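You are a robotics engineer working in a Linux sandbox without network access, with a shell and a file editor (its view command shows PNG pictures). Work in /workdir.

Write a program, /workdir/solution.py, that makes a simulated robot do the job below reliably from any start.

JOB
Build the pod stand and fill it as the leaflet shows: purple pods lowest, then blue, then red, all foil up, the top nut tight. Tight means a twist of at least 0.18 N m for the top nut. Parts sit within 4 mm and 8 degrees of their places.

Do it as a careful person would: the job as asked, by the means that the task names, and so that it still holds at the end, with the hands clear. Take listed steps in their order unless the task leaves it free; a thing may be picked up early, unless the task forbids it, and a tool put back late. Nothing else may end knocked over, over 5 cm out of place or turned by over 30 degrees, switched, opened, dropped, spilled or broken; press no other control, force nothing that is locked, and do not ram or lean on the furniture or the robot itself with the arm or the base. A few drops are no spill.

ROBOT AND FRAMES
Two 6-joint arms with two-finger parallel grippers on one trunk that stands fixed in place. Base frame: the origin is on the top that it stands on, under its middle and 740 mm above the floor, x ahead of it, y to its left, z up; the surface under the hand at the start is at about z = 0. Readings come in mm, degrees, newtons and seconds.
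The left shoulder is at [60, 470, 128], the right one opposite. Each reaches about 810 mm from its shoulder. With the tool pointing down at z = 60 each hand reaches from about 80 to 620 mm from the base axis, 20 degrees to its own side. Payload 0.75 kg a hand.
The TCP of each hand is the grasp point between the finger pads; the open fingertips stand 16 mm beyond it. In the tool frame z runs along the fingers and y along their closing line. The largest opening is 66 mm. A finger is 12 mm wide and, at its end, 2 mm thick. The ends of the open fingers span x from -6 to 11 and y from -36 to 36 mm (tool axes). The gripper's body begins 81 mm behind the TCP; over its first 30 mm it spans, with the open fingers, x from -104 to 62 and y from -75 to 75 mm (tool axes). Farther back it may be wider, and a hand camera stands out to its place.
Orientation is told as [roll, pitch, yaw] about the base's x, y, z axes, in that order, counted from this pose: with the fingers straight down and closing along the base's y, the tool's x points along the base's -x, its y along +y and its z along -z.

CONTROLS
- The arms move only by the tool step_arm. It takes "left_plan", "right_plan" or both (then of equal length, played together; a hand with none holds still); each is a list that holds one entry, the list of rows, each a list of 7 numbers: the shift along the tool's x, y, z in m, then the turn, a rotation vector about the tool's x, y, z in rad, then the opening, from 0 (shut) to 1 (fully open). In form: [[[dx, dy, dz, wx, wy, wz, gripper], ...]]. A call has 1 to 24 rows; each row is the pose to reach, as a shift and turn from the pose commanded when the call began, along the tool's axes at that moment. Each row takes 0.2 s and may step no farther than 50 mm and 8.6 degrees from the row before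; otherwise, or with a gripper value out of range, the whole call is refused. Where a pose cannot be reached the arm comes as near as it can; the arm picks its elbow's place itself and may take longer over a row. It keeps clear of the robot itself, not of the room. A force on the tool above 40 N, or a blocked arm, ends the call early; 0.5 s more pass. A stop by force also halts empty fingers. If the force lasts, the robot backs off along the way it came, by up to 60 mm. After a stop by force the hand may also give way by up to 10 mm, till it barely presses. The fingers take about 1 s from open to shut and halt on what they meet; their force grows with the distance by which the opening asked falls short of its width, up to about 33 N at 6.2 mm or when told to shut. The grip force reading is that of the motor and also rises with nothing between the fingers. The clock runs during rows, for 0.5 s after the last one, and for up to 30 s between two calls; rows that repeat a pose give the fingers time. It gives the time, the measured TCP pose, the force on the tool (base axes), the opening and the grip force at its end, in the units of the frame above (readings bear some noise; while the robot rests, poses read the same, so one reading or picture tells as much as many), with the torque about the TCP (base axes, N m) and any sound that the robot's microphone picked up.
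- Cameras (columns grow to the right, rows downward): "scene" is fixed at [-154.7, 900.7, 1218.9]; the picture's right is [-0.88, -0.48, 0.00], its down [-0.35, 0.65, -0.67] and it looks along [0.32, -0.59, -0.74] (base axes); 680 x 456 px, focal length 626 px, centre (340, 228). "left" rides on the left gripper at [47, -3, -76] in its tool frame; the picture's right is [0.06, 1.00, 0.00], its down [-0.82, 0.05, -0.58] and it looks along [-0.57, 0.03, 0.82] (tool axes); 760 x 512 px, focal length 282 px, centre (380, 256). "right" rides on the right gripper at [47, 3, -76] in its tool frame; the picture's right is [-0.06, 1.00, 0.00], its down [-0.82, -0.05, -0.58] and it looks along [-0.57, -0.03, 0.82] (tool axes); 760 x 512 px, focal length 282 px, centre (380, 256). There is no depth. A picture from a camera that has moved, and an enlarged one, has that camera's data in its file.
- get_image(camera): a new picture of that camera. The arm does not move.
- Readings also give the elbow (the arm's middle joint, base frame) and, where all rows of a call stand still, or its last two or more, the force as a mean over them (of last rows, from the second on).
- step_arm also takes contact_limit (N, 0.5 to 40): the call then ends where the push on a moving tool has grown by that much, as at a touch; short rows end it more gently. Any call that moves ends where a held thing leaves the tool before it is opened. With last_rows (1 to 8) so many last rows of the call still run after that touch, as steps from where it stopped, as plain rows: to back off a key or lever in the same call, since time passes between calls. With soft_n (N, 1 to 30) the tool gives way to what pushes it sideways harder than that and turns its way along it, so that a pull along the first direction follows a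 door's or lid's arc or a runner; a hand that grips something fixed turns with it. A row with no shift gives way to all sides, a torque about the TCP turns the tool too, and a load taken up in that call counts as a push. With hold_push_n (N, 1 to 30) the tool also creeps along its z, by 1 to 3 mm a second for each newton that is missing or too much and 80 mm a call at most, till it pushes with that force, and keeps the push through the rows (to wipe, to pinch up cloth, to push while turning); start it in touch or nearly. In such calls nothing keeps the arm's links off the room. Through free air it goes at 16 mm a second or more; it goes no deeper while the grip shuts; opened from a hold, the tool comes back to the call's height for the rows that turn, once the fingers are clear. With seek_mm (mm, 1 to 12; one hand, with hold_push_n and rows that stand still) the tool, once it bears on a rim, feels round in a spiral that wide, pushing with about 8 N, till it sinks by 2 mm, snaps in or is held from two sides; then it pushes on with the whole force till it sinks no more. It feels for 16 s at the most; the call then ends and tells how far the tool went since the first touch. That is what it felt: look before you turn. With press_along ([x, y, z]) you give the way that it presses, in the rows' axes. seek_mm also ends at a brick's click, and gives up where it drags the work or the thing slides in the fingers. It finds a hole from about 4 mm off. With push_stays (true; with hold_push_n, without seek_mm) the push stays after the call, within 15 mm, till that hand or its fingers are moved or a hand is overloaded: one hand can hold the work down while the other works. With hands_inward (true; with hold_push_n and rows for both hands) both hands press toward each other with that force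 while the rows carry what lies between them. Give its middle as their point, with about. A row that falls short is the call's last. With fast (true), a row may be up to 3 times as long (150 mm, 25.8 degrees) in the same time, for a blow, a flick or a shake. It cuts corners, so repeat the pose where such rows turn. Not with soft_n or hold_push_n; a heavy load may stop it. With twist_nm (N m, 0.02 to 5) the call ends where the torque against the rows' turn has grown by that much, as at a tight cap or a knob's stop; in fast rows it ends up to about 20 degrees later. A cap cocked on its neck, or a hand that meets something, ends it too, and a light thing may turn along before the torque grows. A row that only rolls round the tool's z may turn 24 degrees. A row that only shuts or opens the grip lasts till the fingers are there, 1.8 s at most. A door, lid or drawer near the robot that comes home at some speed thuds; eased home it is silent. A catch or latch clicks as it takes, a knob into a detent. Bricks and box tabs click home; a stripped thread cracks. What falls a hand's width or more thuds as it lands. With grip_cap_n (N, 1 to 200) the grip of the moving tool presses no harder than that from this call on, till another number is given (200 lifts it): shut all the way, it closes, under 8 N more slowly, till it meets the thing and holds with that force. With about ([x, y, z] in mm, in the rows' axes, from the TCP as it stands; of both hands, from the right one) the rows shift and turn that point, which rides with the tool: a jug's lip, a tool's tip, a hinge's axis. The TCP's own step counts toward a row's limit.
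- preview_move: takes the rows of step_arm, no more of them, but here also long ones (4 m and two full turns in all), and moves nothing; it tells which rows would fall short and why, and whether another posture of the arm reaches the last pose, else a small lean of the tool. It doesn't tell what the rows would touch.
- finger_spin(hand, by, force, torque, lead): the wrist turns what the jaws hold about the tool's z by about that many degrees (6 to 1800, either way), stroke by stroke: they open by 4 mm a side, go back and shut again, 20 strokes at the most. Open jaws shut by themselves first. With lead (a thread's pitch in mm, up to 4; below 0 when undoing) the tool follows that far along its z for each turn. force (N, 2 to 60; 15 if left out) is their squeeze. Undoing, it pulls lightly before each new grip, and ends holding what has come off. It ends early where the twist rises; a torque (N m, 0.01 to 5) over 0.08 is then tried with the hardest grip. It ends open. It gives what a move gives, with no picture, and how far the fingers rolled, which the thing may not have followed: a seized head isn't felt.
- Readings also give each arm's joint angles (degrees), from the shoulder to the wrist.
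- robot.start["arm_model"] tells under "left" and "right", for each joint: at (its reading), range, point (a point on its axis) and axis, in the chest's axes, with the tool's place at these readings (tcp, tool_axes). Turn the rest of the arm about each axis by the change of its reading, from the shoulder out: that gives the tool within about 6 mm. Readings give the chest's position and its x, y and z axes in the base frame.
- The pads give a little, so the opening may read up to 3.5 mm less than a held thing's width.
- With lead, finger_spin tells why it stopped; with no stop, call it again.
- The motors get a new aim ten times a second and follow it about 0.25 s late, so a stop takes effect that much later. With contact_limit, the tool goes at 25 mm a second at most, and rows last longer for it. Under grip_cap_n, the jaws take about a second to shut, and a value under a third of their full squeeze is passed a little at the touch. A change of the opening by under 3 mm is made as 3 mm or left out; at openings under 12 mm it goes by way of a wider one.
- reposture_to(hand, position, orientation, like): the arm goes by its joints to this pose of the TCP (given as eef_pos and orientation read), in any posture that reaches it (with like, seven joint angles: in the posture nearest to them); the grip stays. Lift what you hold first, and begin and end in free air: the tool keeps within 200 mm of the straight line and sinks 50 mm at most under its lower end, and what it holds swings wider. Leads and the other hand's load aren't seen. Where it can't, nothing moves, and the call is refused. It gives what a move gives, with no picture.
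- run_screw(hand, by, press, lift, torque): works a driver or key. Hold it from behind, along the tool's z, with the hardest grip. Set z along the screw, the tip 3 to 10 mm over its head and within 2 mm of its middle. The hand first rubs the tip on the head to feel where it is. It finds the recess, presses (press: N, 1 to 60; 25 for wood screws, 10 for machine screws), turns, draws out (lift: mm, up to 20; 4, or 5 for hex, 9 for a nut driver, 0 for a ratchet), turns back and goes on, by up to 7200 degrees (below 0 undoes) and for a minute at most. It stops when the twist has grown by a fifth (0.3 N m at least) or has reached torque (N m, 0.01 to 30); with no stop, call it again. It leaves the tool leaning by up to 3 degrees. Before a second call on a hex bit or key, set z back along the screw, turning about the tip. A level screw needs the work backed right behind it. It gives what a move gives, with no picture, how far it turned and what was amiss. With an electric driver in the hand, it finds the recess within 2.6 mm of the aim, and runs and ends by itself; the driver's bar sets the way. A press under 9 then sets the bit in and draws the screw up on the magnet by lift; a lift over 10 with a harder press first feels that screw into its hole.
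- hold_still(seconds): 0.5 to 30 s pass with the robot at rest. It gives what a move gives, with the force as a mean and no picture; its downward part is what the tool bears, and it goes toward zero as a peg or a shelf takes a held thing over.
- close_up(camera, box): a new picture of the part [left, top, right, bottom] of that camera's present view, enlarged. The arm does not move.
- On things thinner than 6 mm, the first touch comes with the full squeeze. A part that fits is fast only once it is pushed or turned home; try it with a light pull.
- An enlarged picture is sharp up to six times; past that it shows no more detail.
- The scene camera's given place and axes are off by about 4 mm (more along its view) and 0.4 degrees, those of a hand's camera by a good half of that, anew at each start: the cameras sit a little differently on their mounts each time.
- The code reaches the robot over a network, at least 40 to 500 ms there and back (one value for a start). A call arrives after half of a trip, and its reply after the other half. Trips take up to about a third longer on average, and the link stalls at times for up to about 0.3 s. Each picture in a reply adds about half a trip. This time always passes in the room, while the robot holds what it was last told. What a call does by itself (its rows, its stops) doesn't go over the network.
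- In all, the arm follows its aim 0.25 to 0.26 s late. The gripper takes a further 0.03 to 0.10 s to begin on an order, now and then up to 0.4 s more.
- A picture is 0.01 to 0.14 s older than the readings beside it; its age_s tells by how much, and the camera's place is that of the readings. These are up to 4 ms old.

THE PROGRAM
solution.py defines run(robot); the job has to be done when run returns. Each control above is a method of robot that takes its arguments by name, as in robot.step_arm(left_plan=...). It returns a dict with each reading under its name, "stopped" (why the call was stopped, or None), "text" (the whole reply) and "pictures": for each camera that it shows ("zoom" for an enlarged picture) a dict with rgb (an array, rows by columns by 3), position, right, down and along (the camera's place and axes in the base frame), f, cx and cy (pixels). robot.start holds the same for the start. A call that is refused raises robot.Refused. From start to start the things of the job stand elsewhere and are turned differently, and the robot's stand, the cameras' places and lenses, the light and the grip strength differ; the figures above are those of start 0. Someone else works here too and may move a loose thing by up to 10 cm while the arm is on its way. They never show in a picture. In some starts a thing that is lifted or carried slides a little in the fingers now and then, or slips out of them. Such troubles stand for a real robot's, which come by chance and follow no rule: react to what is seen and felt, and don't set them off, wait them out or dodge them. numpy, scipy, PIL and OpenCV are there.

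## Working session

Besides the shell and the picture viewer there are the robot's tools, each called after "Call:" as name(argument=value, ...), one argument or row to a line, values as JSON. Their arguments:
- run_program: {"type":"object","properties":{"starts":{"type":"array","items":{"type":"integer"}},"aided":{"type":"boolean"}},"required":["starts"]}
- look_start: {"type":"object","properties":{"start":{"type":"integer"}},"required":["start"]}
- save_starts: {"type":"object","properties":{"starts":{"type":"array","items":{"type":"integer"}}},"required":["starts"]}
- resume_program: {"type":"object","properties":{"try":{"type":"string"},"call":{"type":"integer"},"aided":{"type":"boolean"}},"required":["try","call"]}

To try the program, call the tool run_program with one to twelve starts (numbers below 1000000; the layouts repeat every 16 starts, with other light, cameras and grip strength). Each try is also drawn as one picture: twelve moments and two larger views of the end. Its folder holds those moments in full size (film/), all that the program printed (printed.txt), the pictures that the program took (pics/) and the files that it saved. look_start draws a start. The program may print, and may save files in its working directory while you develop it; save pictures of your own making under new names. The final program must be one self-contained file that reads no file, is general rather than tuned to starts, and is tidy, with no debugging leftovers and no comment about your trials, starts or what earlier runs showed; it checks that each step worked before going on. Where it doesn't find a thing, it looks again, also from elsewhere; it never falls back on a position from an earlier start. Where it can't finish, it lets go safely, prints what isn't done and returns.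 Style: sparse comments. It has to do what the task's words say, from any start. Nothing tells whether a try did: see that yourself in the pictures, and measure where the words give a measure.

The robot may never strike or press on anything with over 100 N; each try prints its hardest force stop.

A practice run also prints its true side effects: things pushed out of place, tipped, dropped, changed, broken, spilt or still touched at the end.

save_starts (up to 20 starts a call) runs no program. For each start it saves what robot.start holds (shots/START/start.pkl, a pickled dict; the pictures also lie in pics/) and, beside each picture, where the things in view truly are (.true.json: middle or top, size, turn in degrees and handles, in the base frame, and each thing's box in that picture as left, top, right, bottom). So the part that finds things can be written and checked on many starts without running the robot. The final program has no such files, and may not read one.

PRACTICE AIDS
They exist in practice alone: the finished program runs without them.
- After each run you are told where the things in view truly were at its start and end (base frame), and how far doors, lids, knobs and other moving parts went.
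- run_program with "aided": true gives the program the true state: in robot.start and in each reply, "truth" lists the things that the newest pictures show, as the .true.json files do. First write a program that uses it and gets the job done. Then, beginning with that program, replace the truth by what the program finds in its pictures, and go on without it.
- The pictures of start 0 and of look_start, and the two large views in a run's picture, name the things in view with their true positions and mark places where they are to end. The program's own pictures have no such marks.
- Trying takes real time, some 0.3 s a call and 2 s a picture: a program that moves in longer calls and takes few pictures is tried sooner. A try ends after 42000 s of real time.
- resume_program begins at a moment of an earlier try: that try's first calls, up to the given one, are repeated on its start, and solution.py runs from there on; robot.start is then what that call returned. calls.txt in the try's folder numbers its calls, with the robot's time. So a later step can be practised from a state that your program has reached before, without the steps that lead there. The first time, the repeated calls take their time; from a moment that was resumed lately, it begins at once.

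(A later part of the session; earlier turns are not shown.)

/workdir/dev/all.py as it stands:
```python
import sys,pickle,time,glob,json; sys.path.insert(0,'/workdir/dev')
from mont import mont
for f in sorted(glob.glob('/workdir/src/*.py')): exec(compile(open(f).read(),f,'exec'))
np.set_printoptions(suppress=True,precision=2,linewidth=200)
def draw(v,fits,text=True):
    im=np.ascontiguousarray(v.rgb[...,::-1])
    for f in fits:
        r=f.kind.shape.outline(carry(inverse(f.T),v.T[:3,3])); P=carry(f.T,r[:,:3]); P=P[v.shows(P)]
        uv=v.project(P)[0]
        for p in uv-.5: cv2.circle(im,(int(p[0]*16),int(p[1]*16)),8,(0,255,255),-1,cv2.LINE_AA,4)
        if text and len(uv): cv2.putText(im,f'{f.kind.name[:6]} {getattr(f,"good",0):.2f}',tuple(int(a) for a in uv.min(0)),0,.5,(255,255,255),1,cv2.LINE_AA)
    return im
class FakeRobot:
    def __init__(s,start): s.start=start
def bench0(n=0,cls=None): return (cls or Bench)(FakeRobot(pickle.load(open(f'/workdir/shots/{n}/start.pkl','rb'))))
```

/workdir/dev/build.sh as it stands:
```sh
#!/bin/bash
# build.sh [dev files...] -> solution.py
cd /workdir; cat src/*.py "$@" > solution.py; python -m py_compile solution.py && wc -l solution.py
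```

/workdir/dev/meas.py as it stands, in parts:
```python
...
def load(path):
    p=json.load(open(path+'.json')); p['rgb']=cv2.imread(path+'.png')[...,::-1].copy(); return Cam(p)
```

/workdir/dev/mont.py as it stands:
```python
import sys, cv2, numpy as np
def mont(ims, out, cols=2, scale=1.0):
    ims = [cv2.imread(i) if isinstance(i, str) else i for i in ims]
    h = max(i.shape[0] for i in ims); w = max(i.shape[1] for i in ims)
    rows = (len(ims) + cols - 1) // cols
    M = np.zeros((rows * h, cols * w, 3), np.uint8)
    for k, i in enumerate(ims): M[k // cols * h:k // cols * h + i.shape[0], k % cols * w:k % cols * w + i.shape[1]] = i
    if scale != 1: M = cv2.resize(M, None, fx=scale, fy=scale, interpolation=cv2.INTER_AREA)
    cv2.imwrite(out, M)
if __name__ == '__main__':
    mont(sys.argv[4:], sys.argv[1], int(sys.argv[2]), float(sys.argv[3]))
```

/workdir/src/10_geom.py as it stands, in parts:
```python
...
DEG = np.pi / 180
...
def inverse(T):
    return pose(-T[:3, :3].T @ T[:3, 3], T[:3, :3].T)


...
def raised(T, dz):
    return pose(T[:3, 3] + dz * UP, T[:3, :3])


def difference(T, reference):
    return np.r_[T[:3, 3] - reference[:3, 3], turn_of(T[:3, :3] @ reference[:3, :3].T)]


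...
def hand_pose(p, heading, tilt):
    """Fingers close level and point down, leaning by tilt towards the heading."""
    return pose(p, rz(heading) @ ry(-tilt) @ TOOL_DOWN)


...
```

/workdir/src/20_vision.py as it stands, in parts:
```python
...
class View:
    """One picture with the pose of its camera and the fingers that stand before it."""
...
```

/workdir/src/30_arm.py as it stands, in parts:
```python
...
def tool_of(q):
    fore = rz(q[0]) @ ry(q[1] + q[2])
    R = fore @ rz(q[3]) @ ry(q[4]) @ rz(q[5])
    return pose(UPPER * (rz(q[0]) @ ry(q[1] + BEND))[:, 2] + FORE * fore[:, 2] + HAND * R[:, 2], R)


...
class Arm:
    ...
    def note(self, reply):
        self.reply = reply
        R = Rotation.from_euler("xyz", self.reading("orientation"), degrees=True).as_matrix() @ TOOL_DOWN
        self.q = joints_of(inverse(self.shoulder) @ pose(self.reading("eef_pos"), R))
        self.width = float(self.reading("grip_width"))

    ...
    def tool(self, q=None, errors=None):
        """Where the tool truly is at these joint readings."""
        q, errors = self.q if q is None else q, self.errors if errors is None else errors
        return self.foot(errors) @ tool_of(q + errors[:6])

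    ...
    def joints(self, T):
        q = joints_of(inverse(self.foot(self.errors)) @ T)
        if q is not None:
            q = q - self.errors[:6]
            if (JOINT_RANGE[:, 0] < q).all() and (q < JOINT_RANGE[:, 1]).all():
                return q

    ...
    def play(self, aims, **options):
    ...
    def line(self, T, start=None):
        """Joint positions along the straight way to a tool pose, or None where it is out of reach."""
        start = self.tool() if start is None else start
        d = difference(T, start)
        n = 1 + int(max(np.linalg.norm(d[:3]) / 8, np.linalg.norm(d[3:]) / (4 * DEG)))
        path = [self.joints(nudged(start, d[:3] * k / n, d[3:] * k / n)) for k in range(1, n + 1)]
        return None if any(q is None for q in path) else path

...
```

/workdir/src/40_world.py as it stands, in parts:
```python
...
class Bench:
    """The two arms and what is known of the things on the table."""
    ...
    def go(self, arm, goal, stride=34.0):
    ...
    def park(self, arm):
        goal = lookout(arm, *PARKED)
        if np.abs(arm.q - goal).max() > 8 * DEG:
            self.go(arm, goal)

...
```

Call:
run_program(
  starts=[3],
)

```text
start 3: the program ran to its end; ended at 122 s after 117 calls; force stops 0; side effects: none; picture: runs/011_start3/film.png
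truly, at the start (base frame, mm): pod tier middle [130.0, 160.0, 7.0], turned 72.0 degrees; ristretto coffee pod middle [283.0, -308.0, 14.0], turned 101.0 degrees; ristretto coffee pod middle [160.0, -7.0, 14.0], turned 14.0 degrees; ristretto coffee pod middle [474.0, 67.0, 14.0], turned -130.0 degrees; ristretto coffee pod middle [201.0, -455.0, 14.0], turned -134.0 degrees; post middle [415.0, -259.0, 37.0], turned 103.0 degrees; pod tier middle [296.0, 369.0, 7.0], turned -119.0 degrees; lungo coffee pod middle [282.0, -421.0, 14.0], turned 70.0 degrees; lungo coffee pod middle [291.0, -184.0, 14.0], turned -158.0 degrees; lungo coffee pod middle [459.0, -83.0, 14.0], turned 0.0 degrees; lungo coffee pod middle [427.0, -382.0, 14.0], turned 67.0 degrees; post middle [520.0, -181.0, 37.0], turned -111.0 degrees; pod tier middle [496.0, 236.0, 7.0], turned -95.0 degrees; decaf coffee pod middle [109.0, -113.0, 14.0], turned -73.0 degrees; decaf coffee pod middle [111.0, -233.0, 14.0], turned -71.0 degrees; decaf coffee pod middle [176.0, -127.0, 14.0], turned -7.0 degrees
truly, at the end (base frame, mm): pod tier middle [130.0, 160.0, 7.0], turned 72.0 degrees; ristretto coffee pod middle [283.0, -308.0, 14.0], turned 101.0 degrees; ristretto coffee pod middle [160.0, -7.0, 14.0], turned 14.0 degrees; ristretto coffee pod middle [474.0, 67.0, 14.0], turned -130.0 degrees; ristretto coffee pod middle [201.0, -455.0, 14.0], turned -134.0 degrees; pod tier middle [296.0, 369.0, 7.0], turned -119.0 degrees; lungo coffee pod middle [282.0, -421.0, 14.0], turned 70.0 degrees; lungo coffee pod middle [291.0, -184.0, 14.0], turned -158.0 degrees; lungo coffee pod middle [459.0, -83.0, 14.0], turned 0.0 degrees; post middle [520.0, -181.0, 37.0], turned -111.0 degrees;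 pod tier middle [496.0, 236.0, 7.0], turned -95.0 degrees; decaf coffee pod middle [109.0, -113.0, 14.0], turned -73.0 degrees; decaf coffee pod middle [111.0, -233.0, 14.0], turned -71.0 degrees; decaf coffee pod middle [176.0, -127.0, 14.0], turned -7.0 degrees; threaded post middle [227.0, 21.0, 37.0], turned 136.0 degrees; stand roof middle [510.0, 452.0, 9.0], turned 24.0 degrees
```

View /tmp/a.png

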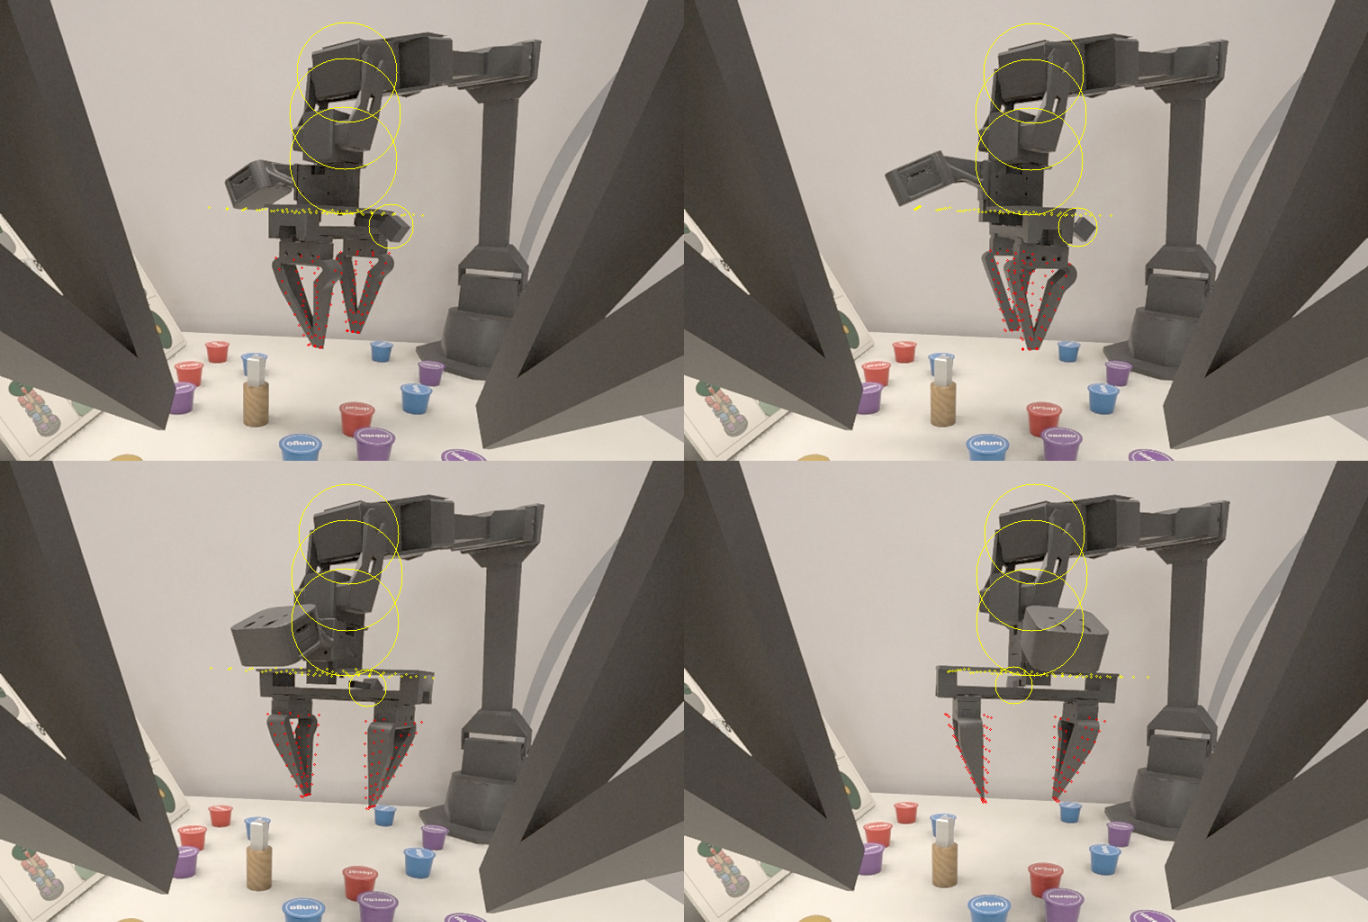

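```bash
cd /workdir && cat > dev/a7.py <<'EOF'
exec(open('/workdir/dev/all.py').read())
O=pickle.load(open('runs/011_start3/out.pkl','rb')); A=np.degrees([o[0] for o in O]); Q=np.degrees([o[1] for o in O])
W,H=500,400; M=np.full((2*H,3*W,3),255,np.uint8)
for j in range(6):
    x0,y0=j%3*W,j//3*H; a=A[:,j]-A[0,j]; q=Q[:,j]-Q[0,j]; cv2.rectangle(M,(x0,y0),(x0+W,y0+H),(0,0,0))
    for g in np.arange(-2,3,.5): cv2.line(M,(x0,int(y0+H*.55-g*95)),(x0+W,int(y0+H*.55-g*95)),(220,220,220))
    for k in range(len(a)):
        cv2.circle(M,(int(x0+10+k*4.2),int(y0+H*.55-a[k]*95)),1,(200,0,0),-1); cv2.circle(M,(int(x0+10+k*4.2),int(y0+H*.55-q[k]*95)),2,(0,0,200),-1)
cv2.imwrite('/tmp/a.png',M)
EOF
rm /tmp/a.png; python dev/a7.py
```

```text
(no output)
```

View /tmp/a.png

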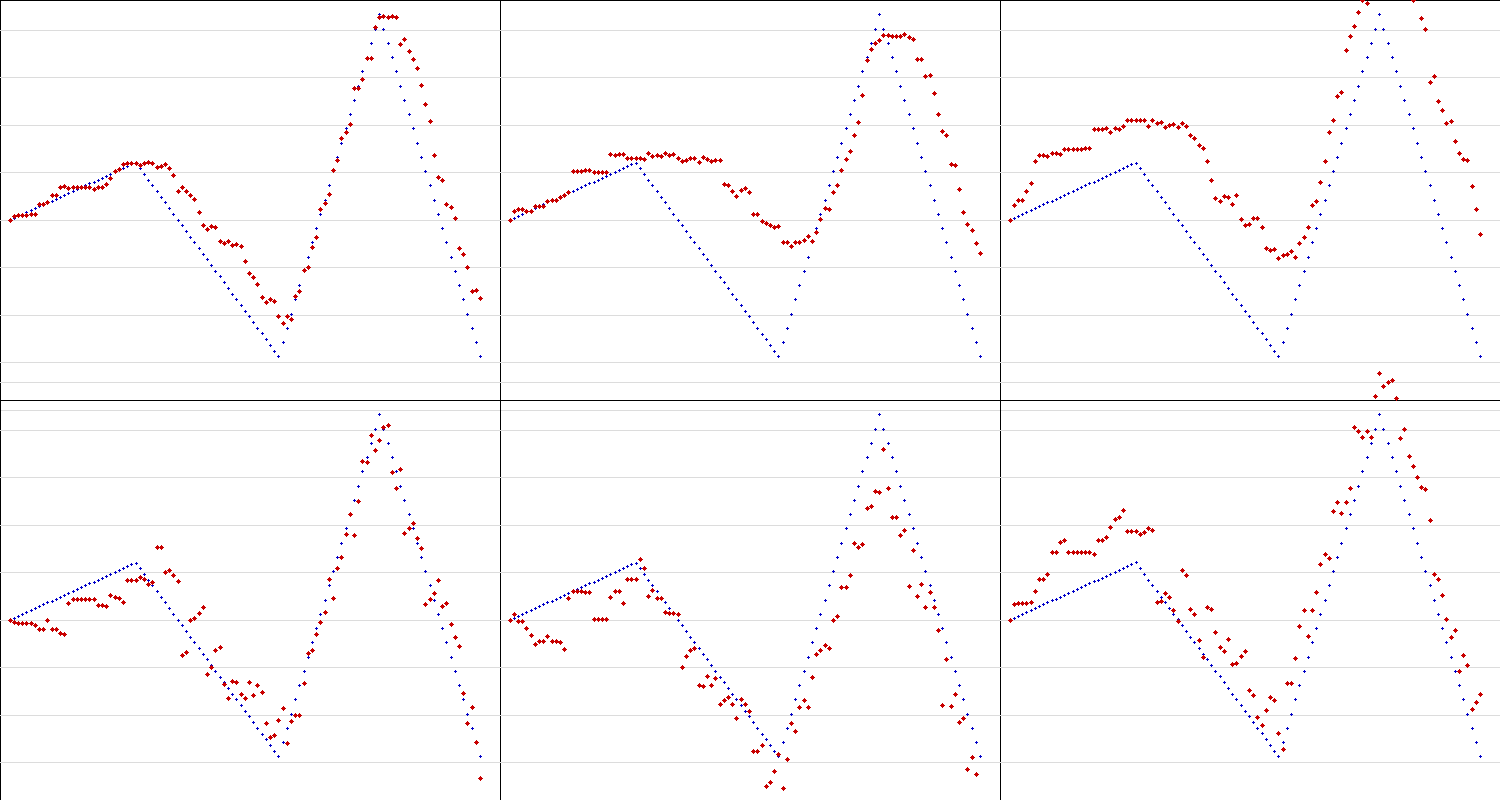

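```bash
cd /workdir && cat > dev/a7b.py <<'EOF'
exec(open('/workdir/dev/all.py').read())
O=pickle.load(open('runs/011_start3/out.pkl','rb')); A=np.degrees([o[0] for o in O]); Q=np.degrees([o[1] for o in O]); J=np.array([np.delete(o[2],2) for o in O])
print('Q-J',(Q-J).mean(0),(Q-J).std(0))
for j in (1,2,4,5): print(j,J[28:66,j]-J[28,j])
for s in (slice(45,64),slice(78,88),slice(100,113)): print((A-Q)[s].std(0),(A-J)[s].std(0))
L=pickle.load(open('runs/007_start0/log.pkl','rb')); b=bench0(0); E=[]
for t,r in L:
    if t=='cal' and 'right' in r['pictures']:
        a=b.arms[1]; a.note(r); v=View(r['pictures']['right'],1); j=np.radians(np.delete(r['right_joint angles'],2))
        E.append(np.r_[difference(inverse(a.shoulder@tool_of(a.q))@v.told,a.mount),difference(inverse(a.shoulder@tool_of(j))@v.told,a.mount)]*([1]*3+[57.3]*3)*2 if 0 else np.r_[difference(inverse(a.shoulder@tool_of(a.q))@v.told,a.mount),difference(inverse(a.shoulder@tool_of(j))@v.told,a.mount)]*np.tile([1]*3+[57.3]*3,2))
print(np.mean(E,0),np.std(E,0),sep='\n')
EOF
python dev/a7b.py
```

```text
Q-J [ 0.   -0.09  0.12 -0.01 -0.07  0.06] [0.04 0.04 0.05 0.06 0.05 0.08]
1 [ 0.   0.   0.   0.   0.   0.   0.   0.   0.   0.   0.   0.   0.   0.   0.   0.   0.   0.   0.   0.   0.   0.  -0.1 -0.3 -0.3 -0.4 -0.4 -0.4 -0.4 -0.4 -0.6 -0.6 -0.6 -0.7 -0.7 -0.8 -0.8 -0.9]
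2 [ 0.   0.   0.   0.   0.   0.   0.   0.   0.   0.   0.   0.   0.  -0.1 -0.1 -0.1 -0.1 -0.2 -0.2 -0.4 -0.7 -0.8 -0.8 -0.8 -0.8 -0.8 -0.8 -1.  -1.  -1.  -1.  -1.  -1.2 -1.3 -1.3 -1.4 -1.4 -1.4]
4 [ 0.   0.   0.   0.2  0.1 -0.3 -0.1 -0.2 -0.2 -0.4 -0.4 -0.4 -0.4 -0.9 -0.8 -0.8 -0.8 -1.2 -1.2 -1.1 -1.1 -1.  -1.3 -1.3 -1.3 -1.4 -1.4 -1.3 -1.4 -1.5 -1.8 -1.8 -1.7 -2.2 -2.2 -2.  -2.  -2.2]
5 [ 0.   0.   0.   0.   0.   0.   0.  -0.8 -0.8 -0.7 -0.7 -0.8 -1.  -0.5 -0.5 -0.8 -0.9 -1.1 -1.3 -0.7 -0.7 -1.  -1.3 -1.3 -1.3 -1.3 -1.3 -1.3 -1.3 -1.7 -1.9 -1.9 -2.1 -1.8 -1.8 -1.8 -2.2 -2.2]
[0.08 0.11 0.11 0.18 0.15 0.18] [0.08 0.09 0.11 0.19 0.15 0.2 ]
[0.08 0.12 0.11 0.14 0.09 0.19] [0.09 0.12 0.09 0.13 0.1  0.2 ]
[0.09 0.07 0.14 0.21 0.21 0.16] [0.08 0.06 0.12 0.22 0.19 0.18]
[-0.02  0.24 -0.08  0.04  0.06  0.02  0.28  0.29 -0.04  0.03  0.03  0.1 ]
[0.18 0.16 0.18 0.03 0.05 0.03 0.21 0.29 0.28 0.04 0.04 0.04]
```

```bash
cd /workdir && cat > dev/e8.py <<'EOF'


def run(robot):
    import pickle
    b = Bench(robot); L, R = b.arms; out = {}
    b.park(L)
    T = hand_pose((330, -40, 150), 55 * DEG, 28 * DEG)
    b.go(R, R.joints(T)); a0 = R.aim
    def rec(k): out.setdefault(k, []).append(difference(R.tool(), T))
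    up = R.joints(raised(T, 20)) - R.joints(T)
    for k in range(8): R.play([a0] * 2); rec('still')
    for name, n, hold in (('n1', 1, 0), ('n4', 4, 0), ('n4h4', 4, 4), ('n16', 16, 1)):
        for k in range(12):
            R.play([a0 + up] * 1)
            R.play(list(np.linspace(a0 + up, a0, n + 1)[1:]) + [a0] * hold); rec(name)
    for k in range(12):
        R.play([a0 + up] * 1); R.play([a0 + up * .1]); rec('pre'); R.play([a0]); rec('post')
    for k, v in out.items():
        v = np.array(v) * ([1] * 3 + [57.3] * 3); print(k, v.mean(0).round(2), v.std(0).round(2))
    print((np.array(out['post']) - out['pre']).std(0).round(3))
EOF
dev/build.sh dev/e8.py
```

```text
974 solution.py
```

Call:
run_program(
  starts=[3],
)

```text
start 3: the program ran to its end; ended at 200 s after 144 calls; force stops 0; side effects: none; picture: runs/012_start3/film.png
truly, at the start (base frame, mm): pod tier middle [130.0, 160.0, 7.0], turned 72.0 degrees; ristretto coffee pod middle [283.0, -308.0, 14.0], turned 101.0 degrees; ristretto coffee pod middle [160.0, -7.0, 14.0], turned 14.0 degrees; ristretto coffee pod middle [474.0, 67.0, 14.0], turned -130.0 degrees; ristretto coffee pod middle [201.0, -455.0, 14.0], turned -134.0 degrees; post middle [415.0, -259.0, 37.0], turned 103.0 degrees; pod tier middle [296.0, 369.0, 7.0], turned -119.0 degrees; lungo coffee pod middle [282.0, -421.0, 14.0], turned 70.0 degrees; lungo coffee pod middle [291.0, -184.0, 14.0], turned -158.0 degrees; lungo coffee pod middle [459.0, -83.0, 14.0], turned 0.0 degrees; lungo coffee pod middle [427.0, -382.0, 14.0], turned 67.0 degrees; post middle [520.0, -181.0, 37.0], turned -111.0 degrees; pod tier middle [496.0, 236.0, 7.0], turned -95.0 degrees; decaf coffee pod middle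 [109.0, -113.0, 14.0], turned -73.0 degrees; decaf coffee pod middle [111.0, -233.0, 14.0], turned -71.0 degrees; decaf coffee pod middle [176.0, -127.0, 14.0], turned -7.0 degrees
truly, at the end (base frame, mm): pod tier middle [130.0, 160.0, 7.0], turned 72.0 degrees; ristretto coffee pod middle [283.0, -308.0, 14.0], turned 101.0 degrees; ristretto coffee pod middle [160.0, -7.0, 14.0], turned 14.0 degrees; ristretto coffee pod middle [474.0, 67.0, 14.0], turned -130.0 degrees; ristretto coffee pod middle [201.0, -455.0, 14.0], turned -134.0 degrees; post middle [415.0, -259.0, 37.0], turned 103.0 degrees; pod tier middle [296.0, 369.0, 7.0], turned -119.0 degrees; lungo coffee pod middle [282.0, -421.0, 14.0], turned 70.0 degrees; lungo coffee pod middle [291.0, -184.0, 14.0], turned -158.0 degrees; lungo coffee pod middle [459.0, -83.0, 14.0], turned 0.0 degrees; post middle [520.0, -181.0, 37.0], turned -111.0 degrees; pod tier middle [496.0, 236.0, 7.0], turned -95.0 degrees; decaf coffee pod middle [109.0, -113.0, 14.0], turned -73.0 degrees; decaf coffee pod middle [111.0, -233.0, 14.0], turned -71.0 degrees; decaf coffee pod middle [176.0, -127.0, 14.0], turned -7.0 degrees; decaf coffee pod middle [382.0, -465.0, 14.0], turned -107.0 degrees
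still [-0.1   0.7   1.5  -0.05 -0.07 -0.25] [0. 0. 0. 0. 0. 0.]
n1 [ 0.27  1.18 -0.54 -0.27 -0.16  0.3 ] [0.79 0.64 0.99 0.11 0.08 0.16]
n4 [-0.18  0.51 -0.98 -0.29 -0.19  0.38] [0.46 0.69 1.84 0.16 0.1  0.05]
n4h4 [-0.04  0.73 -0.74 -0.29 -0.22  0.33] [0.48 0.61 1.25 0.11 0.08 0.04]
n16 [-0.77  0.86 -0.25 -0.23 -0.23  0.43] [0.34 0.51 0.98 0.09 0.06 0.02]
pre [-0.94  0.75 -0.18 -0.39 -0.11  0.43] [0.44 0.82 1.59 0.17 0.1  0.07]
post [-0.97  0.7  -1.57 -0.27 -0.19  0.45] [0.26 0.53 0.88 0.13 0.06 0.06]
[0.256 0.409 0.869 0.001 0.001 0.001]
```

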